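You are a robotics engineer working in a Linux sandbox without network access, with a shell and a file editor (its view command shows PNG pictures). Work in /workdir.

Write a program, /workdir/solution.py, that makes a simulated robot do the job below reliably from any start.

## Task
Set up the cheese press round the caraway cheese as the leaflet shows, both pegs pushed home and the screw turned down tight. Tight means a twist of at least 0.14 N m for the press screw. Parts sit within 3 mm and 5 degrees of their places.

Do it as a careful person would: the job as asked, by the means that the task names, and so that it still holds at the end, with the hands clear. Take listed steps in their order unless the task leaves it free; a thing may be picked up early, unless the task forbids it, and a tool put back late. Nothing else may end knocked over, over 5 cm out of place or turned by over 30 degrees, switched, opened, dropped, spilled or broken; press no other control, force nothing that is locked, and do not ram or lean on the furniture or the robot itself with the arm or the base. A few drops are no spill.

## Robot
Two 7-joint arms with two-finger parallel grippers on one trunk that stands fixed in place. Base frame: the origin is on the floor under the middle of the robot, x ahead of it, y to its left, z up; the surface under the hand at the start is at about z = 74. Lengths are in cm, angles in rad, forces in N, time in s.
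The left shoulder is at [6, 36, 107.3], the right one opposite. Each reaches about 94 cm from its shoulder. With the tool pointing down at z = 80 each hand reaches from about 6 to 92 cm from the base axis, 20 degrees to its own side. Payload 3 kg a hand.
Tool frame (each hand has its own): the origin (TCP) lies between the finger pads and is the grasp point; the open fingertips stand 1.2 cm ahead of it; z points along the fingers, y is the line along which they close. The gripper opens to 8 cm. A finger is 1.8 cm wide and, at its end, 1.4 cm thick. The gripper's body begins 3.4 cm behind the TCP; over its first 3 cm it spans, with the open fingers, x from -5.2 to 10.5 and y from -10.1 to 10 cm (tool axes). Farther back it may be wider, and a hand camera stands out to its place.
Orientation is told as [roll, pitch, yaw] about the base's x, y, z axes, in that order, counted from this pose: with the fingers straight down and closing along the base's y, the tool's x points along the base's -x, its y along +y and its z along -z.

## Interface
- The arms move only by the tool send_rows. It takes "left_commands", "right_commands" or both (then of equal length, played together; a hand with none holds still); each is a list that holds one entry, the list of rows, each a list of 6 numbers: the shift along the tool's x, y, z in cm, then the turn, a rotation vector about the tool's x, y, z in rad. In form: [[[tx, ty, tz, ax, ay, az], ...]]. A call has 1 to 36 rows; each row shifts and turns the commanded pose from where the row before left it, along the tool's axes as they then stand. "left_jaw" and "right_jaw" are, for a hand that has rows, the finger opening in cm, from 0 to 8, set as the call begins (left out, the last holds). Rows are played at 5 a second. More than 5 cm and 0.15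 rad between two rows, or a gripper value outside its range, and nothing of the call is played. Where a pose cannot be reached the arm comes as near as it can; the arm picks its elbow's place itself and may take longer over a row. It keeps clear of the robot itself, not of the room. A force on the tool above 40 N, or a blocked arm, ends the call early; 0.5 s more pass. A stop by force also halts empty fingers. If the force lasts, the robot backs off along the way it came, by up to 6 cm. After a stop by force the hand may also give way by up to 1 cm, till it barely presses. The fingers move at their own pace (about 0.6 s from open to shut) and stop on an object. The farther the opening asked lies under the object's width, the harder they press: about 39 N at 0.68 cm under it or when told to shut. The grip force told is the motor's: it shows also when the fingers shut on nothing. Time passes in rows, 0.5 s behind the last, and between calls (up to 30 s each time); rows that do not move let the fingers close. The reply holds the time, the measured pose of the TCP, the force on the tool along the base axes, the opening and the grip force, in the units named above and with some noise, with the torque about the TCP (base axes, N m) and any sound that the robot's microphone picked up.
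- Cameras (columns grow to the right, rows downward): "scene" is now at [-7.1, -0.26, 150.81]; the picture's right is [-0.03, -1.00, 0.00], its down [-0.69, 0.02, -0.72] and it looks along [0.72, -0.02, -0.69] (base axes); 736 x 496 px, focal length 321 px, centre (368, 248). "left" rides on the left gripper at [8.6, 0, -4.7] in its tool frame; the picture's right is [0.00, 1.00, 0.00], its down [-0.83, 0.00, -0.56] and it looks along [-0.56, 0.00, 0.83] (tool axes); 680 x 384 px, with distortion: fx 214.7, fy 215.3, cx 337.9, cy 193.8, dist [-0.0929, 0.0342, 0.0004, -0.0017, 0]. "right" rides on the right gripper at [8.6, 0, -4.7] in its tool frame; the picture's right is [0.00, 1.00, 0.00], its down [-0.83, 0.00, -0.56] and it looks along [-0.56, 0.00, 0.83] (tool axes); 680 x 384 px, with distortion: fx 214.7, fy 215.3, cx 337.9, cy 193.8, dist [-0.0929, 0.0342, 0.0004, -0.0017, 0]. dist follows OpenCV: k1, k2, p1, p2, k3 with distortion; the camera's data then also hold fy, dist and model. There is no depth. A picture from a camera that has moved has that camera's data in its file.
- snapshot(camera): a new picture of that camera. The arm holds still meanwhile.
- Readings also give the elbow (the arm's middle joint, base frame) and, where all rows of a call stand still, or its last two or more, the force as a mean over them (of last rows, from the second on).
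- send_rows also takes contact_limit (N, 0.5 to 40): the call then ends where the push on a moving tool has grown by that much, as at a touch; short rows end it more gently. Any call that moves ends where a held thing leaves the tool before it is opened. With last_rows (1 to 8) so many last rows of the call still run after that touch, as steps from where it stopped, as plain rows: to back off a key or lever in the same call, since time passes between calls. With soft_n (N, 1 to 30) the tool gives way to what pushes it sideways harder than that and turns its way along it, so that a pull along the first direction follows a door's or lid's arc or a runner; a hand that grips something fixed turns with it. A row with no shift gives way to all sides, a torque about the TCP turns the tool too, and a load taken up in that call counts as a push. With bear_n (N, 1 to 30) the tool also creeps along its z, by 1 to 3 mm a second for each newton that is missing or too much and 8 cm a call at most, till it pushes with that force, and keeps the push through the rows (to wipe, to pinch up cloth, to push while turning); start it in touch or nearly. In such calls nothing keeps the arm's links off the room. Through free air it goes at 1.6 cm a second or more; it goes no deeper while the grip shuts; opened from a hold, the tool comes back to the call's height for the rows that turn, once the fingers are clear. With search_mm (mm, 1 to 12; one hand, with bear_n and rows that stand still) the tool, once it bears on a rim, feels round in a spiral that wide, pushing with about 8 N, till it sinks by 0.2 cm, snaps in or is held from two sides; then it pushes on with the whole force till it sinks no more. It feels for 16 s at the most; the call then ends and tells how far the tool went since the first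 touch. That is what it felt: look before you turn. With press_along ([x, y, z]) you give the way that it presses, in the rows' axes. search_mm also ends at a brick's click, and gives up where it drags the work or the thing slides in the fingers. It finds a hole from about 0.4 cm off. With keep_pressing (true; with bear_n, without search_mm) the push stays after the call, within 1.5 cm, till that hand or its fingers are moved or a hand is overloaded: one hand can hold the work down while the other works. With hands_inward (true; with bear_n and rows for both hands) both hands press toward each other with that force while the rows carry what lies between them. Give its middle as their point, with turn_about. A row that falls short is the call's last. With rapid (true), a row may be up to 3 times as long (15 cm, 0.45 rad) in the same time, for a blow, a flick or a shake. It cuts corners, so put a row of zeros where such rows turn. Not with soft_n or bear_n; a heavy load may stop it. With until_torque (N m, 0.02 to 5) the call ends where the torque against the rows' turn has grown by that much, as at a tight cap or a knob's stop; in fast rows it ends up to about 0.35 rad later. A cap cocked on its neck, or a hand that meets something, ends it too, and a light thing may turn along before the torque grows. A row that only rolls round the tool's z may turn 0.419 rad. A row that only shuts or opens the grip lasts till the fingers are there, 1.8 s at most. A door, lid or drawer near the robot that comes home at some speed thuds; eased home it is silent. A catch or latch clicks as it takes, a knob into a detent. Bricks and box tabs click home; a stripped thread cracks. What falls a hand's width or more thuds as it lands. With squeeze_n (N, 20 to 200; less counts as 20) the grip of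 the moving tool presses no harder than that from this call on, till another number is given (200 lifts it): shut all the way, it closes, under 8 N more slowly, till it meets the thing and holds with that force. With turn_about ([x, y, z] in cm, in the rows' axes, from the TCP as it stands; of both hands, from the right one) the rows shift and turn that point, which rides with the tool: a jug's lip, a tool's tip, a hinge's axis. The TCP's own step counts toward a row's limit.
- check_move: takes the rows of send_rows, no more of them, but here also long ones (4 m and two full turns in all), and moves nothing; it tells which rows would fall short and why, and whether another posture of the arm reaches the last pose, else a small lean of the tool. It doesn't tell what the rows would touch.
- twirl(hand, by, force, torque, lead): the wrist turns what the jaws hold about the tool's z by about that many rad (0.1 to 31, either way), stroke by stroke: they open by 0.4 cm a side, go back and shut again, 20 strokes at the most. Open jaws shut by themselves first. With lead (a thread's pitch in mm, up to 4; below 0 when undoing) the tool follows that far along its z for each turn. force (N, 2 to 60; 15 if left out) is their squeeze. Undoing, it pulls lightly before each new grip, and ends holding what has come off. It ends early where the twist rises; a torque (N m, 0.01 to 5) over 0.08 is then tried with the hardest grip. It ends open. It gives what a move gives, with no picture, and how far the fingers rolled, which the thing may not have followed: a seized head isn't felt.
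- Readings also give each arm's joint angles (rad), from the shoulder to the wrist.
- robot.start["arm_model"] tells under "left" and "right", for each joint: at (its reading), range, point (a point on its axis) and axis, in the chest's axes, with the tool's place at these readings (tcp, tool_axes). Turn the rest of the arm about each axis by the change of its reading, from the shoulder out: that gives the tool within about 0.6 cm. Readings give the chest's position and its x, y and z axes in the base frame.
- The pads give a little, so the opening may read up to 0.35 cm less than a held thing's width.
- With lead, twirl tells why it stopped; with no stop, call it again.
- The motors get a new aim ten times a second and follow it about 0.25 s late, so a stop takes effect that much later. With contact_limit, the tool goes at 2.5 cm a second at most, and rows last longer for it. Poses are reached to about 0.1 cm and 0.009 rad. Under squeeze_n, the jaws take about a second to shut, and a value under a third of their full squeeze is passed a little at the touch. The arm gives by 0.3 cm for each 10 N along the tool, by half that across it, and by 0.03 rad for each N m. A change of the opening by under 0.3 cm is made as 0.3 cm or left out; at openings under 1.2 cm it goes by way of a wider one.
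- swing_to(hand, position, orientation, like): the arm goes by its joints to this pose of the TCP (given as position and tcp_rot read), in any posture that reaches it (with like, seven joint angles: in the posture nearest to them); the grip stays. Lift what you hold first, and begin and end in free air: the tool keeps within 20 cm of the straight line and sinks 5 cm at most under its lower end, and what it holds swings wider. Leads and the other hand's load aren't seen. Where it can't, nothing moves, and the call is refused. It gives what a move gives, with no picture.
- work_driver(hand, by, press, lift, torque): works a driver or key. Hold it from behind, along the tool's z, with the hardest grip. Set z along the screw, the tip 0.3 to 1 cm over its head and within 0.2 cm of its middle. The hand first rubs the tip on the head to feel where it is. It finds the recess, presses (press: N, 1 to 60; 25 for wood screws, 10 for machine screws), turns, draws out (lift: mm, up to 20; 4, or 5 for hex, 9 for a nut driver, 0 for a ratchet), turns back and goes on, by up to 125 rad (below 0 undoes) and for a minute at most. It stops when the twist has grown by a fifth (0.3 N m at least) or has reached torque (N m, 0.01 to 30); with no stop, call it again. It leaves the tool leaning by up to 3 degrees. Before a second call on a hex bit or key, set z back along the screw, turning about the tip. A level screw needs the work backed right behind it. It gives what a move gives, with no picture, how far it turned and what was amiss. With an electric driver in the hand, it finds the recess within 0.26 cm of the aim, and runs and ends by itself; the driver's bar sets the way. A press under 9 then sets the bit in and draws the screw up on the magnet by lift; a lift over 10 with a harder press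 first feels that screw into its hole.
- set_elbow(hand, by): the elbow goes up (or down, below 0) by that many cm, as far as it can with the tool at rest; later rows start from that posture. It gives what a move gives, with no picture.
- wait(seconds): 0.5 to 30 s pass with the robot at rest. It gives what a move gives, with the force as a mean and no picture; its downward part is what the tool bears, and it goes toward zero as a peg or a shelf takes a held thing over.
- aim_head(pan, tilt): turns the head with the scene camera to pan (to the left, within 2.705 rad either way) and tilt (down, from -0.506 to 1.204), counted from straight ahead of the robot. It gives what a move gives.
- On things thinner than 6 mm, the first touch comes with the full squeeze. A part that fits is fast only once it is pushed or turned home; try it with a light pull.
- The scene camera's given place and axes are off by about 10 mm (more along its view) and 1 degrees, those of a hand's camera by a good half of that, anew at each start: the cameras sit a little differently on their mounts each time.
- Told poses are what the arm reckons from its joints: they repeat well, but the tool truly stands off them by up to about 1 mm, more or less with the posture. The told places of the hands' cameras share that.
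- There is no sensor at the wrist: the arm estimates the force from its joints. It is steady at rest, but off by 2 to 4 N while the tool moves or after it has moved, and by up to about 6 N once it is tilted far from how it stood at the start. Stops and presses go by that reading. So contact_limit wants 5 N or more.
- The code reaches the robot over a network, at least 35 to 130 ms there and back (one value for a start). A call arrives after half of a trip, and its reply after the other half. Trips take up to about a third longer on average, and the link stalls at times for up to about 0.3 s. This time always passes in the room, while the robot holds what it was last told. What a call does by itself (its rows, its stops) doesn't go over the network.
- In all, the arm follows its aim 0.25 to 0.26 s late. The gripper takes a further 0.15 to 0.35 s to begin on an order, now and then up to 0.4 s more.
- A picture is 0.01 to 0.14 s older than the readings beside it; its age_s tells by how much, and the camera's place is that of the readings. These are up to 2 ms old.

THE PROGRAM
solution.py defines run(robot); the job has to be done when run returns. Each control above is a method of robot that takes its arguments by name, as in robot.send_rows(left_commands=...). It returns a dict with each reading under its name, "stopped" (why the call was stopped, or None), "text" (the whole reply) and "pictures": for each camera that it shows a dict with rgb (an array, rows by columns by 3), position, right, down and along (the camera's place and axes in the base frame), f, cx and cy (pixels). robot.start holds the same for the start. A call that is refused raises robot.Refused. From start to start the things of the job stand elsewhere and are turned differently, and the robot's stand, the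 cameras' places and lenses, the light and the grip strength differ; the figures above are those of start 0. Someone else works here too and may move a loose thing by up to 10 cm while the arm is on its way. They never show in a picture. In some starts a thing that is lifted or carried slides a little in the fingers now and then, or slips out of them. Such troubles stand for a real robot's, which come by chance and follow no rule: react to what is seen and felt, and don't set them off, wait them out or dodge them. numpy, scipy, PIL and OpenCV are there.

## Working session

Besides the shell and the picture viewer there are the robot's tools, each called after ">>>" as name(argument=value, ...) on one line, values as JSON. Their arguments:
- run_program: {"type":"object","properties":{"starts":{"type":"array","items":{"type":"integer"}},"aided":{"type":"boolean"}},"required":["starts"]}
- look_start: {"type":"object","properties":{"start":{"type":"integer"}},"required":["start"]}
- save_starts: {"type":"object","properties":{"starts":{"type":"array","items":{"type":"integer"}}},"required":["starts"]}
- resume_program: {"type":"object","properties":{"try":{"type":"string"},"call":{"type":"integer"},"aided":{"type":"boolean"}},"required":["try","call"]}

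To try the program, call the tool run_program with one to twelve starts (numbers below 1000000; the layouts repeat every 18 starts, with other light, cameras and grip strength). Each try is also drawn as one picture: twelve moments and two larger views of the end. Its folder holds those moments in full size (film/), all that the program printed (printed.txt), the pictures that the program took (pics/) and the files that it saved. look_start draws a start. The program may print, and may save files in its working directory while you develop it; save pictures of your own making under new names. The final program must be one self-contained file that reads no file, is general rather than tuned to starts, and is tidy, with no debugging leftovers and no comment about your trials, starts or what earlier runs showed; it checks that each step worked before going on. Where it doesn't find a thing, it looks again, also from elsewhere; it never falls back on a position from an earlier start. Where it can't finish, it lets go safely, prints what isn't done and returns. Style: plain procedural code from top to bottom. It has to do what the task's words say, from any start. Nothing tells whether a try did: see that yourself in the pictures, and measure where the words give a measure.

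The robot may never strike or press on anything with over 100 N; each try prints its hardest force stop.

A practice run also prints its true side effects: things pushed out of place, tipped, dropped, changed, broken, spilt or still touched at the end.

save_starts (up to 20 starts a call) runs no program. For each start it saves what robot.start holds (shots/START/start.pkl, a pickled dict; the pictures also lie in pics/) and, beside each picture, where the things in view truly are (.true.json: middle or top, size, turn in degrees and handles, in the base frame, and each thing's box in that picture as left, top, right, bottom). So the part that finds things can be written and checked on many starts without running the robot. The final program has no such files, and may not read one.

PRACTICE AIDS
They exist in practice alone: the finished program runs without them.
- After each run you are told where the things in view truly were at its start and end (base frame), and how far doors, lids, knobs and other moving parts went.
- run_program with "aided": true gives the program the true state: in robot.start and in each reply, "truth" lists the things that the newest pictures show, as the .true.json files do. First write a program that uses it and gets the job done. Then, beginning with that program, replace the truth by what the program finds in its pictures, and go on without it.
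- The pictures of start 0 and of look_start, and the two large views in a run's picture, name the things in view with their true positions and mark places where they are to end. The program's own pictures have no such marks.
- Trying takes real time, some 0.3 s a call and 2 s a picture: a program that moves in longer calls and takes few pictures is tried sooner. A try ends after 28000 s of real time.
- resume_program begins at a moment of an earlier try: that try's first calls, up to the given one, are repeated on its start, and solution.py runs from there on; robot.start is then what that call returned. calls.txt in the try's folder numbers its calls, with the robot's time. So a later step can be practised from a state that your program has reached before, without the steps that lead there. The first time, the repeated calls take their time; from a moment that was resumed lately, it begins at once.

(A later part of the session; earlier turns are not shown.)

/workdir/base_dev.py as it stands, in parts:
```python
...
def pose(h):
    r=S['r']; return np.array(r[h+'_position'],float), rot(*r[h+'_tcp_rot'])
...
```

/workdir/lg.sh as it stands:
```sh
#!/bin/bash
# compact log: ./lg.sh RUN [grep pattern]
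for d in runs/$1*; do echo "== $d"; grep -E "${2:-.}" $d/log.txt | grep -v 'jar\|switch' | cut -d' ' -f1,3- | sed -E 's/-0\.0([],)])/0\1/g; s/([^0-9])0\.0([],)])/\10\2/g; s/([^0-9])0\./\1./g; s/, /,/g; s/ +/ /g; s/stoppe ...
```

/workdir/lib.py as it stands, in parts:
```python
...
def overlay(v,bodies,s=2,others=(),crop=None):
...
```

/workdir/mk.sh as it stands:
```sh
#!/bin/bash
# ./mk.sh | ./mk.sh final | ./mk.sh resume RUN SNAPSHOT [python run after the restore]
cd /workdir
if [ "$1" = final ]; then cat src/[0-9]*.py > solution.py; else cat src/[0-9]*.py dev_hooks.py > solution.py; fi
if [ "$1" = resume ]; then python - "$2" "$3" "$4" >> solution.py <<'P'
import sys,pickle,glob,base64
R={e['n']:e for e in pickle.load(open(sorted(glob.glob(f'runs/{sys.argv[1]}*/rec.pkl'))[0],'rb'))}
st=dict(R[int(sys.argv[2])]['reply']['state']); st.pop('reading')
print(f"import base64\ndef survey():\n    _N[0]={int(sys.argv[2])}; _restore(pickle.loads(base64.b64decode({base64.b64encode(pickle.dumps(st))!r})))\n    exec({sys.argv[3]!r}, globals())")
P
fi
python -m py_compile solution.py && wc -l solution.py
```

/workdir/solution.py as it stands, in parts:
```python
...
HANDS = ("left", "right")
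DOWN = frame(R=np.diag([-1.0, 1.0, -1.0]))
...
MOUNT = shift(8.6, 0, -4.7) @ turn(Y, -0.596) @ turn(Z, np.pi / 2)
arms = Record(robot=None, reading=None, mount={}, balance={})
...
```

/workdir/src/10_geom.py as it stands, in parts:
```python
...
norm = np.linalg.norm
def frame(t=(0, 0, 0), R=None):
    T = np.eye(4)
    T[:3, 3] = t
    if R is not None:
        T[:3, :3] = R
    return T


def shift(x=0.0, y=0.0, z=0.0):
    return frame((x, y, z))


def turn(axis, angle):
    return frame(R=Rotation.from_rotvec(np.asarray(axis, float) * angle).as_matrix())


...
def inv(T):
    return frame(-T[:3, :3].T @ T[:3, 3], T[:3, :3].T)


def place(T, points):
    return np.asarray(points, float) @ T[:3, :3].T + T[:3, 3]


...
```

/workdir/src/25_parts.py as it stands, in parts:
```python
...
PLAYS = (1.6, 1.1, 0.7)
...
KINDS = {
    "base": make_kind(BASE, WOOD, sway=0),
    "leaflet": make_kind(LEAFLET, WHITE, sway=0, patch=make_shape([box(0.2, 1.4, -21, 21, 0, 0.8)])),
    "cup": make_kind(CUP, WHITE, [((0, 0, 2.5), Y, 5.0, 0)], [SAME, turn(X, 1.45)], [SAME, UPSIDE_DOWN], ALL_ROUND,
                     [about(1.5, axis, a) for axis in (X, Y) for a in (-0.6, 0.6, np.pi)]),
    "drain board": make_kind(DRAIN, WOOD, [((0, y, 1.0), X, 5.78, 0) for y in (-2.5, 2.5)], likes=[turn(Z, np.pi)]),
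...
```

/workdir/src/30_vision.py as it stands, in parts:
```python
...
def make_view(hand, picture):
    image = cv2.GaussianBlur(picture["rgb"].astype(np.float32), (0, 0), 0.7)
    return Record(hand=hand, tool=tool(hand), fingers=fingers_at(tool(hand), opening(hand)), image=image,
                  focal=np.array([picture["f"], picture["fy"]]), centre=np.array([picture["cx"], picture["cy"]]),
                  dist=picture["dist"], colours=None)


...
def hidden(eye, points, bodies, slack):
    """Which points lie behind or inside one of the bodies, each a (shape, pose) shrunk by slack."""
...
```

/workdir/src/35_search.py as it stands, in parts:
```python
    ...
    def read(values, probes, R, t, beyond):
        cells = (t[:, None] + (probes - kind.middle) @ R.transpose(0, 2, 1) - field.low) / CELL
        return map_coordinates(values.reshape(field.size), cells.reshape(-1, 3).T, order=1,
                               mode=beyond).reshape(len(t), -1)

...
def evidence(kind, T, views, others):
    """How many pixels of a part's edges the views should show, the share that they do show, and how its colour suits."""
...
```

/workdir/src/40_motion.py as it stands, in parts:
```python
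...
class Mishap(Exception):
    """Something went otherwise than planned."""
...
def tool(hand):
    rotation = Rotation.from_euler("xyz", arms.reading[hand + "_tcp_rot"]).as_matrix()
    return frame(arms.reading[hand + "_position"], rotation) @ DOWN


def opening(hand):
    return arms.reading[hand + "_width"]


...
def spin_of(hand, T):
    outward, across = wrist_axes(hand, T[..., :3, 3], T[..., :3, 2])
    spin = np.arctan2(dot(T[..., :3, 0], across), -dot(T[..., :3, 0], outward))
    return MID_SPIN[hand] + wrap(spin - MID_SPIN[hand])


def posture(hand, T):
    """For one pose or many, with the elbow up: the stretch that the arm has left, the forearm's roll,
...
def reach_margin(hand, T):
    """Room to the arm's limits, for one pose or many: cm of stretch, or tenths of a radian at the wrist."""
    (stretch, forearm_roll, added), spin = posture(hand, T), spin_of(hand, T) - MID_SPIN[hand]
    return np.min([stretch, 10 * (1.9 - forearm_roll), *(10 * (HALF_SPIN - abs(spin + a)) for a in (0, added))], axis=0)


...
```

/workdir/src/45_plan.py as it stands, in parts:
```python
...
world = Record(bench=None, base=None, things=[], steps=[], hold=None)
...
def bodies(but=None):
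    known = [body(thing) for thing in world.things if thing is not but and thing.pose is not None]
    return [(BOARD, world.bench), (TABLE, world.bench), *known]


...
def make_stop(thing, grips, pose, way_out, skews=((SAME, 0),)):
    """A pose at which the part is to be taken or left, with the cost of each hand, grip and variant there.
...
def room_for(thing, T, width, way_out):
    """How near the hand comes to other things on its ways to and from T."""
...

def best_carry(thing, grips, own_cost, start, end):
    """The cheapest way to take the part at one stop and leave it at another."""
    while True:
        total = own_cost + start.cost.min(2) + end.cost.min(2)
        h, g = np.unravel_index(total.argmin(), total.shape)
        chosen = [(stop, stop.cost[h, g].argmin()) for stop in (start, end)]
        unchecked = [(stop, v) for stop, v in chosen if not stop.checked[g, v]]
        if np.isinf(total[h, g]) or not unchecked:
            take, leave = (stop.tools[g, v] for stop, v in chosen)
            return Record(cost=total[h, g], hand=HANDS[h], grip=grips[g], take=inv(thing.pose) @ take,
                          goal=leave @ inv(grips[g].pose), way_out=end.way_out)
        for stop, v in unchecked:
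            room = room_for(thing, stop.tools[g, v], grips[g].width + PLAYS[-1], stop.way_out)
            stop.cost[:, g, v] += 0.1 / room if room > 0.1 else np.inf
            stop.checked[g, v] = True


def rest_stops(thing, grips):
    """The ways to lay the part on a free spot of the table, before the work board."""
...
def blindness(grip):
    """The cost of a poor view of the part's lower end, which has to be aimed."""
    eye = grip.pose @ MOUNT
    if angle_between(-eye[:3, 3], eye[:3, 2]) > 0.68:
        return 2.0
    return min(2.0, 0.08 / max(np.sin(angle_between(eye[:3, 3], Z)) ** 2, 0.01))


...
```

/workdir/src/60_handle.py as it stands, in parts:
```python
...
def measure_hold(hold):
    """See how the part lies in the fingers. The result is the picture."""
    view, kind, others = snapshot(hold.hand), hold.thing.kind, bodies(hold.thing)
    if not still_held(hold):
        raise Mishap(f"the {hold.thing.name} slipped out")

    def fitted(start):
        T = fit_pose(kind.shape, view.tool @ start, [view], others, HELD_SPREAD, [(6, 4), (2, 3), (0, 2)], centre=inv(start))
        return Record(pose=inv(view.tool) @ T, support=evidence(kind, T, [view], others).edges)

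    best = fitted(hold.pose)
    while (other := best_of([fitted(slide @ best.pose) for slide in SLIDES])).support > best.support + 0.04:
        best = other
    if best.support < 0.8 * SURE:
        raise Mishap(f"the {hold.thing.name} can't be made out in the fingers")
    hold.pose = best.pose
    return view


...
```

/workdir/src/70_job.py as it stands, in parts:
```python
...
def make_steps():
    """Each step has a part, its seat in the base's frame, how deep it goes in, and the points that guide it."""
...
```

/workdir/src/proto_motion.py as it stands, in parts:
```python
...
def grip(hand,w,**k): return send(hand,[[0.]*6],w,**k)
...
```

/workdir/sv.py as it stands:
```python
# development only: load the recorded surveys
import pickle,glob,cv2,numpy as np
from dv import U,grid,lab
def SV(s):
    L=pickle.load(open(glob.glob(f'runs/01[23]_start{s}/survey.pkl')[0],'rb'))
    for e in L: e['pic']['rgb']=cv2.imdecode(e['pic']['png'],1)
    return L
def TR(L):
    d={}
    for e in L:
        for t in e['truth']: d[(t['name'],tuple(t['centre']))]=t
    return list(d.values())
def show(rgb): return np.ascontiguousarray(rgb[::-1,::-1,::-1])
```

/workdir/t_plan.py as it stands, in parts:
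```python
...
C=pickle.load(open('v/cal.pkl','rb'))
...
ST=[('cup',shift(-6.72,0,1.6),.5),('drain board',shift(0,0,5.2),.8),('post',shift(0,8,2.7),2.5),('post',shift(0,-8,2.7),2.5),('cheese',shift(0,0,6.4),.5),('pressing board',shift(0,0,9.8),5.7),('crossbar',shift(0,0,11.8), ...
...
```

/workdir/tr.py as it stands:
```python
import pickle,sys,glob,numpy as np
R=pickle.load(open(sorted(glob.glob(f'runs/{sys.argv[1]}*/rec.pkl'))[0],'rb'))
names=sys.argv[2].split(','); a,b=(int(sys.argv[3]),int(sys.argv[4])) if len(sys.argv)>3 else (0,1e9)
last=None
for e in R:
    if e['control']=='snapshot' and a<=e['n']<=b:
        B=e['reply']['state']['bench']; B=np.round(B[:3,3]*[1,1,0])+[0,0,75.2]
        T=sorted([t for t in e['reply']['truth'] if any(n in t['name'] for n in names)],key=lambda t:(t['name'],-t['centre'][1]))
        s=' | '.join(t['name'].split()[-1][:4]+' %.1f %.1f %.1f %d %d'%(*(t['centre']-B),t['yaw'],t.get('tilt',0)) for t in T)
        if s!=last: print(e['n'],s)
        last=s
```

```bash
cd /workdir && export OMP_NUM_THREADS=1 OPENBLAS_NUM_THREADS=1 && cat lib.py | head -40 && ./mk.sh && (python t_plan.py 0 1 2 3 4 5 6 7 8 > v/p1.txt & python t_plan.py 9 10 11 12 13 14 15 16 17 > v/p2.txt; wait; cat v/p1.txt v/p2.txt)
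```

```text
# development only: load the program's sources
import glob,time,sys
for _f in sorted(glob.glob('src/[0-9]*.py')): exec(compile(open(_f).read(),_f,'exec'))
from sv import *
def views_of(L):
    V=[]
    for e in L:
        arms.reading=e['reading']; V.append(make_view(e['hand'],e['pic']))
    return V
def true_base(L):
    b=[t for t in TR(L) if 'base' in t['name']][0]['centre']; return shift(b[0]+3.1,b[1],75.2)
def overlay(v,bodies,s=2,others=(),crop=None):
    im=U(np.ascontiguousarray(np.clip(v.image,0,255).astype(np.uint8)[:,:,::-1]),s); P=[]
    for i,(sh,T) in enumerate(bodies):
        m=match_edges(v,sh,T,[*bodies[:i],*bodies[i+1:],*others],0,1)
        if m:
            px=m.found-m.offset[:,None]*m.normals; P.append(px)
            for q in px: cv2.circle(im,tuple(np.round(((q+.5)*s-.5)*8).astype(int)),4,(255,255,0),-1,cv2.LINE_AA,3)
    if crop:
        c=project(v,place(inv(camera(v))@bodies[0][1],[bodies[0][0].middle]))[0]*s
        im=cv2.getRectSubPix(im,(crop,crop),(float(c[0]),float(c[1])))
    return np.ascontiguousarray(im[::-1,::-1])
1426 solution.py
0 [65  1] cup r0.7w5t0|drai l1.0w6t0|post r1.0w2t10|post r0.9w2t10|chee r1.4w4t10|pres l0.9w6t0|cros l0.7w4t0|peg r1.3w1t0|peg r1.2w1t0|screw NONE 13s
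1 [70  1] cup r0.8w5t10|drai l1.1w6t0|post r1.2w2t10|post r0.9w2t10|chee r1.5w4t10|pres l1.0w6t0|cros l0.8w4t0|peg l1.5w1t0|peg r1.2w1t0|scre r1.0w1t10 11s
2 [70 11] cup r1.0w5t10|drai l0.9w6t0|post l1.3w2t20|post r1.1w2t10|chee r0.7w5t0>l1.3w5t10|pres l0.8w6t0|cros l0.6w4t0|peg l1.3w1t0|peg r1.3w1t0|scre r1.4w1t10 15s
3 [65 11] cup r0.8w5t0|drai l0.9w6t0|post l1.1w2t10|post r1.0w2t10|chee r1.7w4t10|pres l0.8w6t0|cros l0.6w4t0|peg l1.3w1t0|peg r1.2w1t0|scre r1.5w1t17>r5.0w5t50 14s
4 [75 11] cup r1.0w5t10|drai l1.0w6t0|post l2.1w2t30|post r1.3w2t20|chee r0.8w5t0>l1.4w5t10|pres l1.1w6t0|cros l0.7w4t0|peg l1.3w1t0|peg r1.5w1t15|scre r1.8w1t3>r4.0w5t50 15s
5 [75 11] cup r1.0w5t10|drai l1.0w6t0|post l2.2w2t30|post r1.3w2t20|chee r0.8w5t0>l1.4w5t10|pres l1.1w6t0|cros l0.7w4t0|peg l1.3w1t0|peg r1.5w1t15|scre r2.4w1t47>r4.0w5t50 14s
6 [75  1] cup r0.8w5t0|drai l1.2w6t0|post r1.4w2t20|post r1.0w2t10|chee r2.9w4t10|pres l1.6w6t0|cros l1.0w4t10|peg r1.5w1t15|peg r1.3w1t0|scre r3.6w1t3>r5.0w5t50 15s
7 [65 16] cup r0.9w5t0|drai l0.9w6t0|post l1.0w2t10|post r1.1w2t10|chee r0.7w5t0>l1.2w5t10|pres l0.7w6t0|cros l0.6w4t0|peg l1.2w1t0|peg l1.3w1t0|scre r1.7w5t3>r4.4w5t50 18s
8 [70  6] cup r0.8w5t0|drai l1.0w6t0|post r1.4w2t20|post r1.0w2t10|chee r1.9w4t10|pres l0.9w6t0|cros l0.7w4t0|peg l1.4w1t0|peg r1.2w1t0|scre r1.1w1t10 11s
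9 [70  6] cup r0.8w5t0|drai l1.0w6t0|post r1.4w2t20|post r1.0w2t10|chee r1.9w4t10|pres l0.9w6t0|cros l0.7w4t0|peg l1.3w1t0|peg r1.3w1t0|scre r1.2w1t10 12s
10 [75  1] cup r0.9w5t0|drai l1.2w6t0|post r1.4w2t20|post r1.0w2t10|chee r3.1w4t10|pres l1.6w6t0|cros l1.0w4t10|peg l1.5w1t0|peg r1.2w1t0|scre r1.9w5t3>r4.9w5t50 17s
11 [65 11] cup r0.8w5t0|drai l0.9w6t0|post l1.1w2t10|post r1.0w2t10|chee r1.7w4t10|pres l0.8w6t0|cros l0.6w4t0|peg l1.2w1t0|peg r1.3w1t0|scre r1.2w1t3>r5.0w5t50 14s
12 [65  1] cup r0.7w5t0|drai l1.0w6t0|post r1.0w2t10|post r0.9w2t10|chee r1.4w4t10|pres l0.9w6t0|cros l0.7w4t0|peg r1.4w1t0|peg r1.2w1t0|scre r0.9w1t0 11s
13 [70 11] cup r0.9w5t0|drai l0.9w6t0|post l1.3w2t20|post r1.1w2t10|chee r0.7w5t0>l1.3w5t10|pres l0.8w6t0|cros l0.6w4t0|peg l1.3w1t0|peg r1.4w1t0|scre r2.9w1t13>r4.2w5t50 16s
14 [65  1] cup r0.7w5t0|drai l1.0w6t0|post r1.0w2t10|post r0.9w2t10|chee r1.4w4t10|pres l0.9w6t0|cros l0.7w4t0|peg r1.4w1t0|peg r1.2w1t0|screw NONE 12s
15 [75  6] cup r0.9w5t10|drai l1.1w6t0|post r1.8w2t30|post r1.2w2t10|chee r0.7w5t0>l1.5w5t10|pres l1.3w6t0|cros l0.9w4t0|peg l1.4w1t0|peg r1.3w1t0|scre r2.5w1t3>r4.1w5t50 18s
16 [70  6] cup r0.8w5t0|drai l1.0w6t0|post r1.4w2t20|post r1.0w2t10|chee r1.9w4t10|pres l0.9w6t0|cros l0.7w4t0|peg l1.3w1t0|peg r1.2w1t0|scre r2.0w1t17>r4.9w5t50 15s
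17 [65 11] cup r0.8w5t0|drai l0.9w6t0|post l1.1w2t10|post r1.0w2t10|chee r1.7w4t10|pres l0.8w6t0|cros l0.6w4t0|peg l1.3w1t0|peg r1.3w1t0|scre r1.1w1t10 11s
```

```bash
cd /workdir; ls runs; python - <<'P'
import pickle
s=pickle.load(open('shots/0/start.pkl','rb'))
for j in s['arm_model']['right']['joints'] if 'joints' in s['arm_model']['right'] else [s['arm_model']['right']]: print(j)
P
```

```text
002_start1
003_start12
004_start12
005_start12
006_start12
007_start12
008_start12
009_start12
010_start12
011_start12
012_start0
012_start1
012_start2
012_start3
012_start4
012_start5
012_start6
012_start7
012_start8
013_start10
013_start11
013_start12
013_start13
013_start14
013_start15
013_start16
013_start17
013_start9
014_start12
015_start12
016_start12
017_start12
018_start12
019_start12
020_start12
021_start0
021_start5
{'at': [0.10838, -0.25395, 0.11903, 2.29371, 0.03386, 1.10183, 0.20735], 'range': [[-2.86234, 2.86234], [-1.72788, 1.72788], [-2.86234, 2.86234], [0.10472, 3.03687], [-2.86234, 2.86234], [-0.57596, 3.12414], [-3.64774, 2.07694]], 'point': [[6.0, -36.0, 0.0], [6.0, -36.0, 0.0], [-1.89, -36.86, 30.59], [5.88, -35.03, 32.64], [42.97, -26.9, 22.59], [42.97, -26.9, 22.59], [51.57, -25.08, 11.88]], 'axis': [[0.0, 0.0, 1.0], [-0.1082, 0.9941, 0.0], [-0.2498, -0.0272, 0.9679], [-0.2216, 0.9747, -0.0298], [0.8721, 0.1844, -0.4533], [-0.2067, 0.9784, 0.0003], [-0.0014, 0.0, -1.0]], 'slides': [False, False, False, False, False, False, False], 'tcp': [51.55, -25.08, 1.88], 'tool_axes': [[-1.0, -0.0009, 0.0014], [-0.0009, 1.0, 0.0], [-0.0014, 0.0, -1.0]]}
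```

```bash
cd /workdir && export OMP_NUM_THREADS=1 OPENBLAS_NUM_THREADS=1 && cat > t_scr.py <<'P'
exec(open('t_plan.py').read().split('for s in map')[0])
s=int(sys.argv[1])
B,_=C[s]; B=frame(B[:3,3]); world.bench=B; world.things=[Record(name=k,kind=KINDS[k],pose=T,failed=[]) for k,T in [('base',B)]+pickle.load(open(f'v/res{s}.pkl','rb'))]
done=[]
for k,G,d in ST:
    G=B@G; th=min([t for t in world.things if t.name==k and id(t) not in done],key=lambda t:norm(t.pose[:3,3]-G[:3,3])); done.append(id(th))
    if k!='screw': th.pose=G
grips=th.kind.grips
end=make_stop(th,grips,G,G[:3,2]*2.1)
rests=rest_stops(th,grips)
rows={}
for g,gr in enumerate(grips):
    for h in range(2):
        for v in range(end.cost.shape[2]):
            if np.isfinite(end.cost[h,g,v]):
                rc=[(r.cost[h,g].min(),i) for i,r in enumerate(rests)]
                c,i=min(rc)
                if np.isfinite(c):
                    T=end.tools[g,v]; r=rests[i]; U=r.tools[g,r.cost[h,g].argmin()]
                    key=(h,gr.width,tuple(np.round(T[:3,2],1)),round(T[2,0],1))
                    room=room_for(th,T,gr.width+.7,end.way_out); room2=room_for(th,U,gr.width+.7,2*Z)
                    val=(min(room,room2)<=0.1,round(end.cost[h,g,v]+c+gr.cost,1),round(room,2),round(room2,2),round(blindness(gr),1),np.round(U[:3,2],1).tolist())
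                    if key not in rows or val<rows[key]: rows[key]=val
for k in sorted(rows): print(k[0],k[1],[float(x) for x in k[2]],k[3],*rows[k])
P
python t_scr.py 0 | head -50
```

```text
(no output)
```

```bash
cd /workdir && export OMP_NUM_THREADS=1 OPENBLAS_NUM_THREADS=1 && cat >> t_scr.py <<'P'
print('end feasible', sorted({(h,gr.width,tuple(float(x) for x in np.round(end.tools[g,v][:3,2],1)),float(round(end.tools[g,v][2,0],1))) for g,gr in enumerate(grips) for h in range(2) for v in range(2) if np.isfinite(end.cost[h,g,v]) and end.tools[g,v][2,2]>-0.8 and gr.width==5}))
for hand in HANDS:
  for t in (30,40,50,60,70):
    T=G@shift(z=4.2); T=frame(T[:3,3])@turn(Y,-np.radians(t))@DOWN
    print(hand,t,np.round(posture(hand,T),2),round(float(spin_of(hand,T)),2),np.round(posture(hand,T@shift(z=-6)),2))
P
python t_scr.py 0 | head -50;  python t_scr.py 11 | head -50
```

```text
end feasible [(0, 5.0, (0.6, -0.0, -0.8), -0.6), (0, 5.0, (0.6, -0.0, -0.8), 0.6), (0, 5.0, (0.8, -0.0, -0.6), 0.8), (1, 5.0, (0.6, -0.0, -0.8), -0.6), (1, 5.0, (0.6, -0.0, -0.8), 0.6), (1, 5.0, (0.8, -0.0, -0.6), 0.8)]
left 30 [19.26  0.84  0.73] 0.56 [21.57  0.74  0.62]
left 40 [20.23  1.46  1.34] 0.53 [23.34  1.32  1.19]
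left 50 [19.98  1.85  1.76] 0.48 [23.79  1.76  1.65]
left 60 [19.89  2.07  2.05] 0.4 [24.16  2.01  1.98]
left 70 [20.53  2.22  2.32] 0.3 [25.05  2.16  2.27]
right 30 [18.09  0.81 -0.7 ] -0.58 [20.34  0.73 -0.6 ]
right 40 [19.08  1.38 -1.27] -0.56 [22.11  1.26 -1.13]
right 50 [19.02  1.78 -1.69] -0.51 [22.72  1.7  -1.59]
right 60 [18.96  2.01 -1.99] -0.43 [23.12  1.96 -1.93]
right 70 [19.51  2.17 -2.27] -0.31 [23.9   2.12 -2.23]
1 5.0 [0.8, -0.0, -0.6] -0.8 True 4.1 1.0 -0.53 0.1 [-0.7, 0.4, -0.6]
end feasible [(1, 5.0, (0.6, -0.0, -0.8), -0.6), (1, 5.0, (0.6, -0.0, -0.8), 0.6), (1, 5.0, (0.8, -0.0, -0.6), -0.8), (1, 5.0, (0.8, -0.0, -0.6), 0.8), (1, 5.0, (0.9, -0.0, -0.5), 0.9)]
left 30 [24.58  1.06  0.98] 0.42 [27.05  0.82  0.72]
left 40 [25.26  1.96  1.85] 0.4 [28.88  1.72  1.6 ]
left 50 [23.51  2.2   2.11] 0.36 [27.97  2.1   1.99]
left 60 [23.53  2.34  2.33] 0.3 [28.33  2.28  2.26]
left 70 [24.86  2.45  2.55] 0.21 [29.92  2.4   2.5 ]
right 30 [11.97  0.69 -0.55] -0.7 [13.94  0.65 -0.5 ]
right 40 [13.04  1.1  -0.96] -0.67 [15.7   1.05 -0.89]
right 50 [13.56  1.49 -1.37] -0.61 [16.74  1.44 -1.31]
right 60 [13.72  1.76 -1.72] -0.52 [17.31  1.72 -1.66]
right 70 [13.95  1.95 -2.03] -0.39 [17.77  1.91 -1.99]
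```

```bash
cd /workdir && export OMP_NUM_THREADS=1 OPENBLAS_NUM_THREADS=1 && sed -i 's/10 \* (1.9 - forearm_roll)/10 * (2.45 - forearm_roll)/' src/40_motion.py && (python t_plan.py 0 3 4 5 6 7  > v/p1.txt & python t_plan.py 10 11 13 14 15 16  > v/p2.txt; wait; cat v/p1.txt v/p2.txt | sed -E 's/cup.*\|scre/scre/')
```

```text
0 [65  1] scre r5.4w5t80 13s
3 [65 11] scre r1.5w1t17>r4.9w5t50 15s
4 [75 11] scre r5.3w5t80 15s
5 [75 11] scre r2.3w1t47>r4.0w5t50 15s
6 [75  1] scre r3.6w1t3>r4.9w5t50 17s
7 [65 16] scre r5.1w5t80 19s
10 [75  1] scre r1.9w5t3>r4.8w5t50 17s
11 [65 11] scre r1.2w1t3>r5.0w5t50 15s
13 [70 11] scre r2.9w1t13>r4.2w5t50 17s
14 [65  1] scre l6.8w5t70 14s
15 [75  6] scre r2.5w1t3>r4.1w5t50 18s
16 [70  6] scre r1.9w1t17>r4.9w5t50 16s
```

```bash
cd /workdir && ./lg.sh 021_start0 . | awk '$1>=112 && $1<=175' | head -30; python tr.py 021_start0 cheese 110 175 | head -12
```

```text
112 stop row 14 (right hand)
112 push short .12 [.06,.09,.12] [1.0,0,-1.0]
116 truth press post [0,-7.94,9.19] (-91.0,0)
120 inspect pos[.04,.07,.01]
120 PLAN cheese [('right',1.4,4.4,10)]
123 confirm [.96,1.0] [.02,.07,-.04,-.01,.01,-.01]
125 picked 4.25 4.3999999999999995 [.01,.03,.04,0,0,0]
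127 truth caraway cheese [0,-19.04,5.79] (-90.0,0)
127 held .99 [-.12,-.05,.12,0,0,-.01]
131 truth caraway cheese [.1,-.24,9.29] (-90.0,0)
131 RECOVER the cheese can't be made out in the fingers
135 stop row 9 (right hand)
139 truth caraway cheese [-24.0,-7.74,.59] (-90.0,0)
145 found cheese [-24.02,-7.81,.59] [.01,0,1.0]
145 PLAN cheese [('left',1.4,5.0,10)]
148 confirm [.97,1.0] [.07,.07,-.14,-.01,-.01,0]
150 picked 4.99 5.0 [0,.04,.03,0,0,0]
152 truth caraway cheese [-24.0,-7.74,4.59] (-90.0,0)
152 held .87 [0,-.03,-.05,0,0,0]
156 held .94 [-.03,0,0,0,0,0]
156 drift [.04,.09,.02] [.001,0,0]
157 push short -.09 [.11,-.02,-.09] [-1.0,1.0,2.0]
161 truth caraway cheese [.1,-.04,8.19] (-90.0,0)
165 inspect che[.12,.05,.02]
165 PLAN pressing board [('left',.9,5.78,0)]
168 confirm [.97,.83] [.02,-.04,-.11,.01,.01,0]
170 picked 5.74 5.78 [-.02,.02,-.05,-.01,0,0]
172 truth pressing board [8.5,23.46,5.49] (-90.0,0)
172 held .98 [.06,-.04,.04,.01,0,0]
111 chee 0.0 -19.0 1.7 -90 0 | base -3.1 0.0 3.0 -90 0 | leaf 25.7 -11.6 12.1 -91 0
127 chee 0.0 -19.0 5.7 -90 0 | base -3.1 0.0 3.0 -90 0 | leaf 25.7 -11.6 12.1 -91 0
131 chee 0.1 -0.2 9.2 -90 0 | base -3.1 0.0 3.0 -90 0 | leaf 25.7 -11.6 12.1 -91 0
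139 chee -24.0 -7.7 0.5 -90 0 | base -3.1 0.0 3.0 -90 0
152 chee -24.0 -7.7 4.5 -90 0 | base -3.1 0.0 3.0 -90 0
156 chee 0.0 -0.1 9.2 -90 1 | base -3.1 0.0 3.0 -90 0 | leaf 25.7 -11.6 12.1 -91 0
161 chee 0.1 0.0 8.1 -90 0 | base -3.1 0.0 3.0 -90 0 | leaf 25.7 -11.6 12.1 -91 0
```

```bash
cd /workdir && cat rp.py; cat > t_h.py <<'P'
exec(open('lib.py').read())
import pickle,glob
R={e['n']:e for e in pickle.load(open(sorted(glob.glob(f'runs/{sys.argv[1]}*/rec.pkl'))[0],'rb'))}
def LOAD(n):
    e=R[n]; st=e['reply']['state']
    arms.mount=dict(st['mount']); arms.balance=dict(st['balance']); world.bench=st['bench']; arms.reading=st['reading']
    world.things=[Record(name=nm,kind=KINDS[nm],pose=T,sure=s,failed=[]) for nm,T,s,_ in st['things']]
    world.base=world.things[0]; world.steps=make_steps()
    for s,(i,b,seat) in zip(world.steps,st['steps']): s.thing,s.begun,s.seat=i and world.things[i],b,seat
    h=st['hold']; world.hold=h and Record(hand=h['hand'],thing=world.things[h['i']],pose=h['pose'],width=h['width'])
    p=dict(e['reply']['pic']); p['rgb']=cv2.imdecode(p['png'],1)
    return make_view(e['args']['camera'],p)
def held_pic(n):
    v=LOAD(n); h=world.hold
    print(n,opening(h.hand),evidence(h.thing.kind,v.tool@h.pose,[v],bodies(h.thing)))
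    return overlay(v,[(h.thing.kind.shape,v.tool@h.pose)],2,bodies(h.thing),crop=600)
if len(sys.argv)>2: cv2.imwrite('v/h.png',np.hstack([held_pic(int(n)) for n in sys.argv[2:]]))
P
python t_h.py 021_start0 127 131
```

```text
# development only: load a run's record and restore the program's state at a snapshot
exec(open('lib.py').read())
def REC(run):
    d=sorted(glob.glob(f'runs/{run}*/rec.pkl'))[0]; return {e['n']:e for e in pickle.load(open(d,'rb'))}
def restore(e):
    st=e['reply']['state']; arms.mount=dict(st['mount']); arms.balance=dict(st['balance']); world.bench=st['bench']; arms.reading=st['reading']
    world.things=[Record(name=n,kind=KINDS[n],pose=T,sure=s,used=u,failed=[]) for n,T,s,u in st['things']]
    world.base=world.things[0]; world.fitted=[world.things[i] for i in st['fitted']]
    h=st['hold']; world.hold=h and Record(hand=h['hand'],thing=world.things[h['i']],pose=h['pose'],width=h['width'])
def VIEW(e):
    arms.reading=e['reply']['state']['reading']; p=dict(e['reply']['pic']); p['rgb']=cv2.imdecode(p['png'],1); return make_view(e['args']['camera'],p)
def snaps(R,a=0,b=1e9): return [n for n,e in R.items() if e['control']=='snapshot' and a<=n<=b]
def r2(v,n=2): return np.round(np.asarray(v,float),n).tolist()
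def assign(steps):
    for st in steps:
        c=[t for t in world.fitted if t.name==st.name and norm(place(inv(world.base.pose)@t.pose,t.kind.shape.middle)-place(st.seat,t.kind.shape.middle))<5]
        st.thing=c[0] if c else None
    return [st for st in steps if st.thing]
127 4.25 namespace(seen=np.float64(236.42928726340878), edges=np.float64(0.573717239384714), colour=np.float64(0.9988048672676086))
131 4.25 namespace(seen=0.0, edges=0.0, colour=0.0)
```

View /workdir/v/h.png

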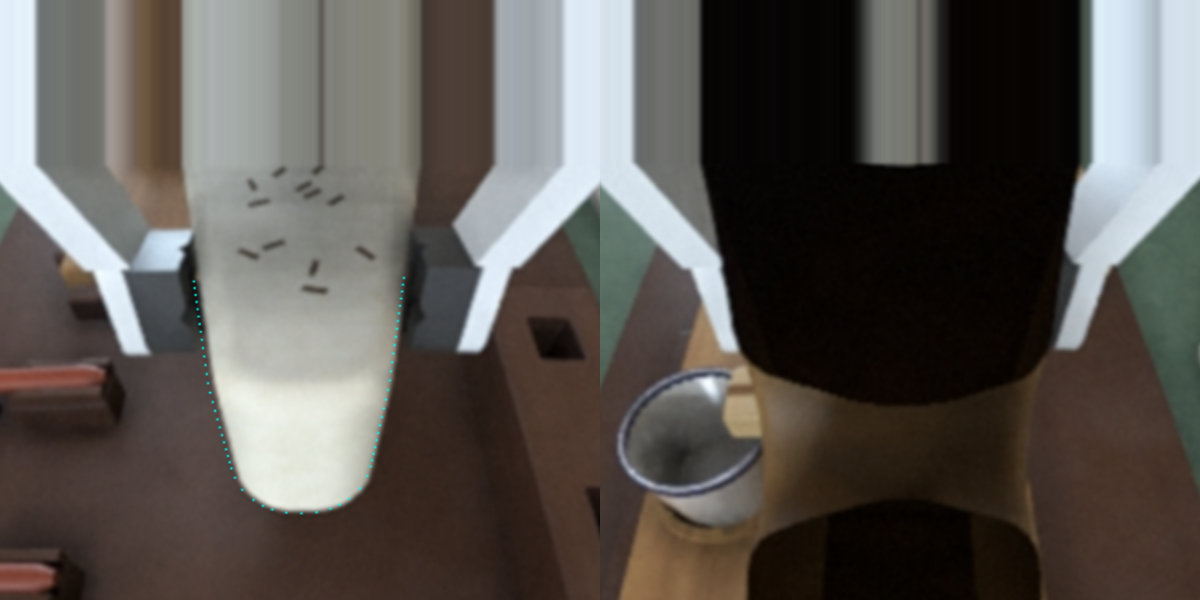

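```bash
cd /workdir && export OMP_NUM_THREADS=1 OPENBLAS_NUM_THREADS=1 && python - <<'P'
import re
p='src/45_plan.py'; s=open(p).read()
s=s.replace('''def best_carry(''','''def out_of_sight(thing, grip, T):
    """The share of the held part that other things hide from the camera, with the tool at T."""
    return hidden(place(T, MOUNT[:3, 3]), place(T @ inv(grip.pose), thing.kind.core), bodies(thing), -0.3).mean()


def best_carry(''')
s=s.replace('''            room = room_for(thing, stop.tools[g, v], grips[g].width + PLAYS[-1], stop.way_out)
            stop.cost[:, g, v] += 0.1 / room if room > 0.1 else np.inf
''','''            room = room_for(thing, stop.tools[g, v], grips[g].width + PLAYS[-1], stop.way_out)
            unseen = out_of_sight(thing, grips[g], frame(stop.way_out) @ stop.tools[g, v])
            stop.cost[:, g, v] += 0.1 / room + 3 * unseen if room > 0.1 else np.inf
''')
open(p,'w').write(s)
p='src/60_handle.py'; s=open(p).read()
s=s.replace('''        raise Mishap(f"the {hold.thing.name} slipped out")

    def fitted(start):''','''        raise Mishap(f"the {hold.thing.name} slipped out")
    if evidence(kind, view.tool @ hold.pose, [view], others).seen < 20:
        return view

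    def fitted(start):''')
open(p,'w').write(s)
P
(python t_plan.py 0 1 2 3 4 6  > v/p1.txt & python t_plan.py 7 8 10 12 14 15  > v/p2.txt; wait; cat v/p1.txt v/p2.txt | sed -E 's/\|pres.*\|scre/|scre/')
```

```text
0 [65  1] cup r0.7w5t0|drai l1.0w6t0|post r1.0w2t10|post r0.9w2t10|chee r2.0w4t20|scre r5.4w5t80 17s
1 [70  1] cup r0.8w5t10|drai l1.0w6t0|post r1.2w2t10|post r0.9w2t10|chee r2.3w4t20|scre r1.0w1t10 14s
2 [70 11] cup r1.0w5t10|drai l0.9w6t0|post l1.3w2t20|post r1.1w2t10|chee r0.7w5t0>l2.4w4t20|scre r1.4w1t10 17s
3 [65 11] cup r0.8w5t0|drai l0.9w6t0|post l1.1w2t10|post r1.0w2t10|chee r2.8w5t10|scre r1.5w1t17>r4.9w5t50 17s
4 [75 11] cup r1.0w5t10|drai l1.0w6t0|post l2.1w2t30|post r1.3w2t20|chee r0.8w5t0>l2.3w4t20|scre r5.3w5t80 18s
6 [75  1] cup r0.8w5t0|drai l1.2w6t0|post r1.4w2t20|post r1.0w2t10|chee r0.6w5t0>l3.2w4t20|scre r3.6w1t3>r4.9w5t50 23s
7 [65 16] cup r0.9w5t0|drai l0.9w6t0|post l1.0w2t10|post r1.1w2t10|chee r0.8w5t0>l2.2w4t20|scre r5.1w5t80 22s
8 [70  6] cup r0.8w5t0|drai l1.0w6t0|post r1.4w2t20|post r1.0w2t10|chee r3.1w5t10|scre r1.1w1t10 14s
10 [75  1] cup r0.9w5t0|drai l1.2w6t0|post r1.4w2t20|post r1.0w2t10|chee r0.6w5t0>l3.2w4t20|scre r1.9w5t3>r4.8w5t50 24s
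12 [65  1] cup r0.7w5t0|drai l1.0w6t0|post r1.0w2t10|post r0.9w2t10|chee r2.0w4t20|scre r0.9w1t0 13s
14 [65  1] cup r0.7w5t0|drai l1.0w6t0|post r1.0w2t10|post r0.9w2t10|chee r2.0w4t20|scre l6.8w5t70 16s
15 [75  6] cup r0.9w5t10|drai l1.1w6t0|post r1.8w2t30|post r1.2w2t10|chee r0.7w5t0>l2.6w4t20|scre r2.5w1t3>r4.1w5t50 21s
```

```bash
cd /workdir && sed -i "/^        DBG(/d" src/80_screw.py && ./mk.sh
```

```text
1431 solution.py
```

>>> run_program(starts=[1,3,4,6,14,16], aided=true)

```text
start 1: the program ran to its end; ended at 1183 s after 685 calls; force stops 0; side effects: none; picture: runs/022_start1/film.png
truly, at the start (base frame, cm): whey cup middle [74.1, -35.4, 76.2], turned 100.0 degrees; drain board middle [61.4, 24.5, 76.6], turned -90.0 degrees; press post middle [78.0, -15.5, 81.7], turned -90.0 degrees; press post middle [78.0, -22.0, 81.7], turned -90.0 degrees; caraway cheese middle [70.0, -18.0, 76.9], turned -90.0 degrees; pressing board middle [78.5, 24.5, 76.6], turned -90.0 degrees; press crossbar middle [71.0, 24.5, 76.9], turned -90.0 degrees; press peg middle [60.5, -16.0, 76.8], turned -90.0 degrees; press peg middle [60.5, -23.0, 76.8], turned -90.0 degrees; press screw middle [78.0, -29.0, 77.8], turned 0.0 degrees; cheese press base middle [66.9, 1.0, 78.2], turned -90.0 degrees; dark work board middle [69.0, 1.0, 75.9], turned -90.0 degrees; cheese press leaflet middle [96.8, -11.0, 87.3], turned -89.0 degrees
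truly, at the end (base frame, cm): whey cup middle [58.9, 0.7, 79.7], turned -169.0 degrees; drain board middle [64.8, 2.0, 81.9], turned -77.0 degrees; press post middle [73.2, 11.3, 79.6], turned -82.0 degrees; press post middle [75.4, -4.3, 79.6], turned -84.0 degrees; caraway cheese middle [66.9, 2.1, 84.0], turned -81.0 degrees; pressing board middle [75.7, 3.6, 78.4], turned -82.0 degrees; press crossbar middle [77.2, 3.8, 77.2], turned -81.0 degrees; press peg middle [60.5, -22.9, 76.8], turned -91.0 degrees; press screw middle [78.0, -29.0, 77.8], turned 0.0 degrees
truly, parts that move: work kitchen light switch turns from 0 (shut) to 14 (open) degrees: 14 at the start, 14 to 14 on the way, 14 at the end
pressing board: there is no way to grip the pressing board
peg: the peg is not where it was
peg: the left hand was stopped: stopped in row 4 (left hand): the force on the tool changed by as much as was asked; the commanded pose now lies on the row's line, as far along as the tool got
peg: the left hand fell short
peg: the peg can't be made out in the fingers
peg: the peg is not to be seen
peg: the peg is not to be seen
peg: the peg is not to be seen
Giving up: the peg could not be fitted.
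Not done: cup not in place, drain board not in place, post not in place, post not in place, cheese not in place, pressing board not in place, crossbar not in place, peg not in place, peg not in place, screw not in place, screw not tight.

start 3: the program ran to its end; ended at 7805 s after 5125 calls; force stops 0; side effects: none; picture: runs/022_start3/film.png
truly, at the start (base frame, cm): whey cup middle [65.0, -18.0, 76.7], turned -90.0 degrees; drain board middle [56.4, 34.5, 76.6], turned -90.0 degrees; press post middle [73.0, -5.5, 81.7], turned -90.0 degrees; press post middle [73.0, -12.0, 81.7], turned -90.0 degrees; caraway cheese middle [65.0, -8.0, 76.9], turned -90.0 degrees; pressing board middle [73.5, 34.5, 76.6], turned -90.0 degrees; press crossbar middle [66.0, 34.5, 76.9], turned -90.0 degrees; press peg middle [55.5, -6.0, 76.8], turned -90.0 degrees; press peg middle [55.5, -13.0, 76.8], turned -90.0 degrees; press screw middle [75.0, -24.5, 76.4], turned -3.0 degrees; cheese press base middle [61.9, 11.0, 78.2], turned -90.0 degrees; dark work board middle [64.0, 11.0, 75.9], turned -90.0 degrees
truly, at the end (base frame, cm): whey cup middle [58.2, 10.9, 78.3], turned -125.0 degrees; drain board middle [63.9, 11.0, 81.0], turned -91.0 degrees; press post middle [48.0, 6.0, 78.0], turned -68.0 degrees; press post middle [54.1, -8.8, 79.4], turned -69.0 degrees; caraway cheese middle [67.1, 8.2, 83.3], turned -68.0 degrees; pressing board middle [54.8, 0.0, 79.7], turned -75.0 degrees; press crossbar middle [47.7, -2.7, 78.1], turned -68.0 degrees; press peg middle [43.5, 4.1, 77.0], turned -119.0 degrees; press peg middle [49.6, -10.7, 78.2], turned -119.0 degrees; press screw middle [46.8, -3.1, 78.0], turned 108.0 degrees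; cheese press base middle [61.8, 10.9, 78.2], turned -90.0 degrees
truly, parts that move: work kitchen light switch turns from 0 (shut) to 14 (open) degrees: 14 at the start, 14 to 14 on the way, 14 at the end; hall light switch turns from 0 (shut) to 14 (open) degrees: 14 at the start, 14 to 14 on the way, 14 at the end
pressing board: there is no way to grip the pressing board
peg: the peg can't be made out in the fingers
peg: the left hand was stopped: stopped in row 7 (left hand): the force on the tool changed by as much as was asked; the commanded pose now lies on the row's line, as far along as the tool got
peg: the left hand was stopped: stopped in row 6 (left hand): the force on the tool changed by as much as was asked; the commanded pose now lies on the row's line, as far along as the tool got
peg: the left hand fell short
peg: the left hand fell short
peg: the left hand fell short
peg: the left hand fell short
peg: there is no way to grip the peg
peg: the left hand fell short
screw: the peg could not be fitted
peg: the left hand fell short
peg: the left hand fell short
peg: the left hand fell short
peg: the left hand fell short
peg: the left hand fell short
peg: the left hand fell short
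peg: the left hand fell short
peg: the left hand fell short
peg: the left hand fell short
screw: the peg could not be fitted
peg: the left hand fell short
peg: the left hand fell short
peg: the left hand fell short
peg: the left hand fell short
peg: the left hand fell short
peg: the left hand fell short
peg: the left hand fell short
peg: the left hand fell short
peg: the left hand fell short
screw: the peg could not be fitted
peg: the left hand fell short
peg: the left hand fell short
peg: the left hand fell short
peg: the left hand fell short
peg: the left hand fell short
peg: the left hand fell short
peg: the left hand fell short
peg: the left hand fell short
peg: the left hand fell short
screw: the peg could not be fitted
peg: the left hand fell short
peg: the left hand fell short
peg: the left hand fell short
peg: the left hand fell short
peg: the left hand fell short
peg: the left hand fell short
peg: the left hand fell short
peg: the left hand fell short
peg: the left hand fell short
screw: the peg could not be fitted
peg: the left hand fell short
peg: the left hand fell short
peg: the left hand fell short
peg: the left hand fell short
peg: the left hand fell short
peg: the left hand fell short
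peg: the left hand fell short
peg: the left hand fell short
peg: the left hand fell short
Giving up: the peg could not be fitted.
Not done: peg not in place, peg not in place, screw not in place, screw not tight.

start 4: the program ran to its end; ended at 828 s after 446 calls; force stops 0; side effects: none; picture: runs/022_start4/film.png
truly, at the start (base frame, cm): whey cup middle [79.7, -28.1, 75.5], turned 123.0 degrees; drain board middle [66.4, 34.5, 76.6], turned -90.0 degrees; press post middle [83.0, -5.5, 81.7], turned -90.0 degrees; press post middle [83.0, -12.0, 81.7], turned -90.0 degrees; caraway cheese middle [75.0, -8.0, 76.9], turned -90.0 degrees; pressing board middle [83.5, 34.5, 76.6], turned -90.0 degrees; press crossbar middle [76.0, 34.5, 76.9], turned -90.0 degrees; press peg middle [65.5, -6.0, 76.8], turned -90.0 degrees; press peg middle [65.5, -13.0, 76.8], turned -90.0 degrees; press screw middle [76.2, -21.4, 76.5], turned -86.0 degrees; cheese press base middle [71.9, 11.0, 78.2], turned -90.0 degrees; dark work board middle [74.0, 11.0, 75.9], turned -90.0 degrees
truly, at the end (base frame, cm): whey cup middle [68.4, 11.0, 78.3], turned 102.0 degrees; drain board middle [74.0, 11.0, 81.0], turned -90.0 degrees; press post middle [75.2, 18.9, 84.3], turned -91.0 degrees; press post middle [75.0, 2.9, 84.3], turned -91.0 degrees; caraway cheese middle [75.2, 10.8, 83.3], turned -90.0 degrees; pressing board middle [75.2, 11.0, 85.6], turned -91.0 degrees; press crossbar middle [75.1, 10.9, 87.9], turned -91.0 degrees; press peg middle [74.7, 18.9, 89.2], turned -89.0 degrees; press peg middle [74.5, 2.9, 89.2], turned -91.0 degrees; press screw middle [75.1, 10.9, 88.8], turned 89.0 degrees
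truly, parts that move: work kitchen light switch turns from 0 (shut) to 14 (open) degrees: 14 at the start, 14 to 14 on the way, 14 at the end; hall light switch turns from 0 (shut) to 14 (open) degrees: 14 at the start, 14 to 14 on the way, 14 at the end
cup: the fingers did not close on the cup
screw: the screw can't be made out in the fingers
The press is set up and tight.

start 6: the program ran to its end; ended at 353 s after 159 calls; force stops 0; side effects: none; picture: runs/022_start6/film.png
truly, at the start (base frame, cm): whey cup middle [75.0, -28.0, 76.7], turned -90.0 degrees; drain board middle [66.4, 24.5, 76.6], turned -90.0 degrees; press post middle [83.0, -15.5, 81.7], turned -90.0 degrees; press post middle [83.0, -22.0, 81.7], turned -90.0 degrees; caraway cheese middle [75.0, -18.0, 76.9], turned -90.0 degrees; pressing board middle [83.5, 24.5, 76.6], turned -90.0 degrees; press crossbar middle [76.0, 24.5, 76.9], turned -90.0 degrees; press peg middle [65.5, -16.0, 76.8], turned -90.0 degrees; press peg middle [65.5, -23.0, 76.8], turned -90.0 degrees; press screw middle [85.3, -36.1, 75.3], turned 55.0 degrees; cheese press base middle [71.9, 1.0, 78.2], turned -90.0 degrees; dark work board middle [74.0, 1.0, 75.9], turned -90.0 degrees
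truly, at the end (base frame, cm): whey cup middle [68.2, 1.0, 78.3], turned -126.0 degrees; drain board middle [74.0, 1.1, 81.0], turned -90.0 degrees; press post middle [83.0, -15.5, 81.7], turned -90.0 degrees; press post middle [83.0, -22.0, 81.7], turned -90.0 degrees; caraway cheese middle [75.0, -18.0, 76.9], turned -90.0 degrees; pressing board middle [83.5, 24.5, 76.6], turned -90.0 degrees; press crossbar middle [76.0, 24.5, 76.9], turned -90.0 degrees; press peg middle [65.5, -16.0, 76.8], turned -90.0 degrees; press peg middle [65.5, -23.0, 76.8], turned -90.0 degrees; press screw middle [85.3, -36.1, 75.3], turned 55.0 degrees
post: there is no way to grip the post
post: there is no way to grip the post
post: there is no way to grip the post
post: there is no way to grip the post
post: there is no way to grip the post
post: there is no way to grip the post
post: there is no way to grip the post
post: there is no way to grip the post
post: there is no way to grip the post
Giving up: the post could not be fitted.
Not done: post not in place, post not in place, cheese not in place, pressing board not in place, crossbar not in place, peg not in place, peg not in place, screw not in place, screw not tight.

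start 14: the program ran to its end; ended at 471 s after 214 calls; force stops 0; side effects: none; picture: runs/022_start14/film.png
truly, at the start (base frame, cm): whey cup middle [67.2, -38.0, 75.5], turned -105.0 degrees; drain board middle [56.4, 24.5, 76.6], turned -90.0 degrees; press post middle [73.0, -15.5, 81.7], turned -90.0 degrees; press post middle [73.0, -22.0, 81.7], turned -90.0 degrees; caraway cheese middle [65.0, -18.0, 76.9], turned -90.0 degrees; pressing board middle [73.5, 24.5, 76.6], turned -90.0 degrees; press crossbar middle [66.0, 24.5, 76.9], turned -90.0 degrees; press peg middle [55.5, -16.0, 76.8], turned -90.0 degrees; press peg middle [55.5, -23.0, 76.8], turned -90.0 degrees; press screw middle [65.2, -28.0, 76.5], turned -107.0 degrees; cheese press base middle [61.9, 1.0, 78.2], turned -90.0 degrees; dark work board middle [64.0, 1.0, 75.9], turned -90.0 degrees; cheese press leaflet middle [90.9, -17.1, 87.3], turned -89.0 degrees
truly, at the end (base frame, cm): whey cup middle [58.4, 1.0, 78.3], turned 160.0 degrees; drain board middle [56.4, 24.5, 76.6], turned -90.0 degrees; press post middle [73.0, -15.5, 81.7], turned -90.0 degrees; press post middle [73.0, -22.0, 81.7], turned -90.0 degrees; caraway cheese middle [65.0, -18.0, 76.9], turned -90.0 degrees; pressing board middle [73.5, 24.5, 76.6], turned -90.0 degrees; press crossbar middle [66.0, 24.5, 76.9], turned -90.0 degrees; press peg middle [55.5, -16.0, 76.8], turned -90.0 degrees; press peg middle [55.5, -23.0, 76.8], turned -90.0 degrees; press screw middle [65.2, -28.0, 76.5], turned -107.0 degrees
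truly, parts that move: hall light switch turns from 0 (shut) to 14 (open) degrees: 14 at the start, 14 to 14 on the way, 14 at the end
cup: the cup can't be made out in the fingers
drain board: there is no way to grip the drain board
drain board: there is no way to grip the drain board
drain board: there is no way to grip the drain board
drain board: there is no way to grip the drain board
drain board: there is no way to grip the drain board
drain board: there is no way to grip the drain board
drain board: there is no way to grip the drain board
drain board: there is no way to grip the drain board
drain board: there is no way to grip the drain board
Giving up: the drain board could not be fitted.
Not done: drain board not in place, post not in place, post not in place, cheese not in place, pressing board not in place, crossbar not in place, peg not in place, peg not in place, screw not in place, screw not tight.

start 16: the program ran to its end; ended at 1089 s after 518 calls; force stops 0; side effects: none; picture: runs/022_start16/film.png
truly, at the start (base frame, cm): whey cup middle [70.0, -23.0, 76.7], turned -90.0 degrees; drain board middle [61.4, 29.5, 76.6], turned -90.0 degrees; press post middle [78.0, -10.5, 81.7], turned -90.0 degrees; press post middle [78.0, -17.0, 81.7], turned -90.0 degrees; caraway cheese middle [70.0, -13.0, 76.9], turned -90.0 degrees; pressing board middle [78.5, 29.5, 76.6], turned -90.0 degrees; press crossbar middle [71.0, 29.5, 76.9], turned -90.0 degrees; press peg middle [60.5, -11.0, 76.8], turned -90.0 degrees; press peg middle [60.5, -18.0, 76.8], turned -90.0 degrees; press screw middle [76.0, -29.7, 76.1], turned 35.0 degrees; cheese press base middle [66.9, 6.0, 78.2], turned -90.0 degrees; dark work board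 middle [69.0, 6.0, 75.9], turned -90.0 degrees
truly, at the end (base frame, cm): whey cup middle [63.0, 6.1, 79.1], turned -133.0 degrees; drain board middle [68.7, 6.1, 81.3], turned -91.0 degrees; press post middle [70.1, 14.1, 84.6], turned -90.0 degrees; press post middle [70.0, -2.0, 84.6], turned -90.0 degrees; caraway cheese middle [72.4, 6.0, 83.4], turned -97.0 degrees; pressing board middle [70.1, 6.0, 85.8], turned -90.0 degrees; press crossbar middle [70.3, 6.1, 88.1], turned -90.0 degrees; press peg middle [69.6, -1.9, 89.5], turned -94.0 degrees; press peg middle [49.1, 12.7, 74.6], turned 94.0 degrees; press screw middle [86.0, 7.1, 76.4], turned 72.0 degrees
peg: the peg is not where it was
screw: the fingers met something on their way to the screw
screw: the fingers met something on their way to the screw
screw: there is no way to grip the screw
screw: there is no way to grip the screw
screw: there is no way to grip the screw
screw: there is no way to grip the screw
screw: there is no way to grip the screw
screw: there is no way to grip the screw
Giving up: the screw could not be fitted.
Not done: cup not in place, drain board not in place, post not in place, post not in place, cheese not in place, pressing board not in place, crossbar not in place, peg not in place, screw not in place, screw not tight.
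```

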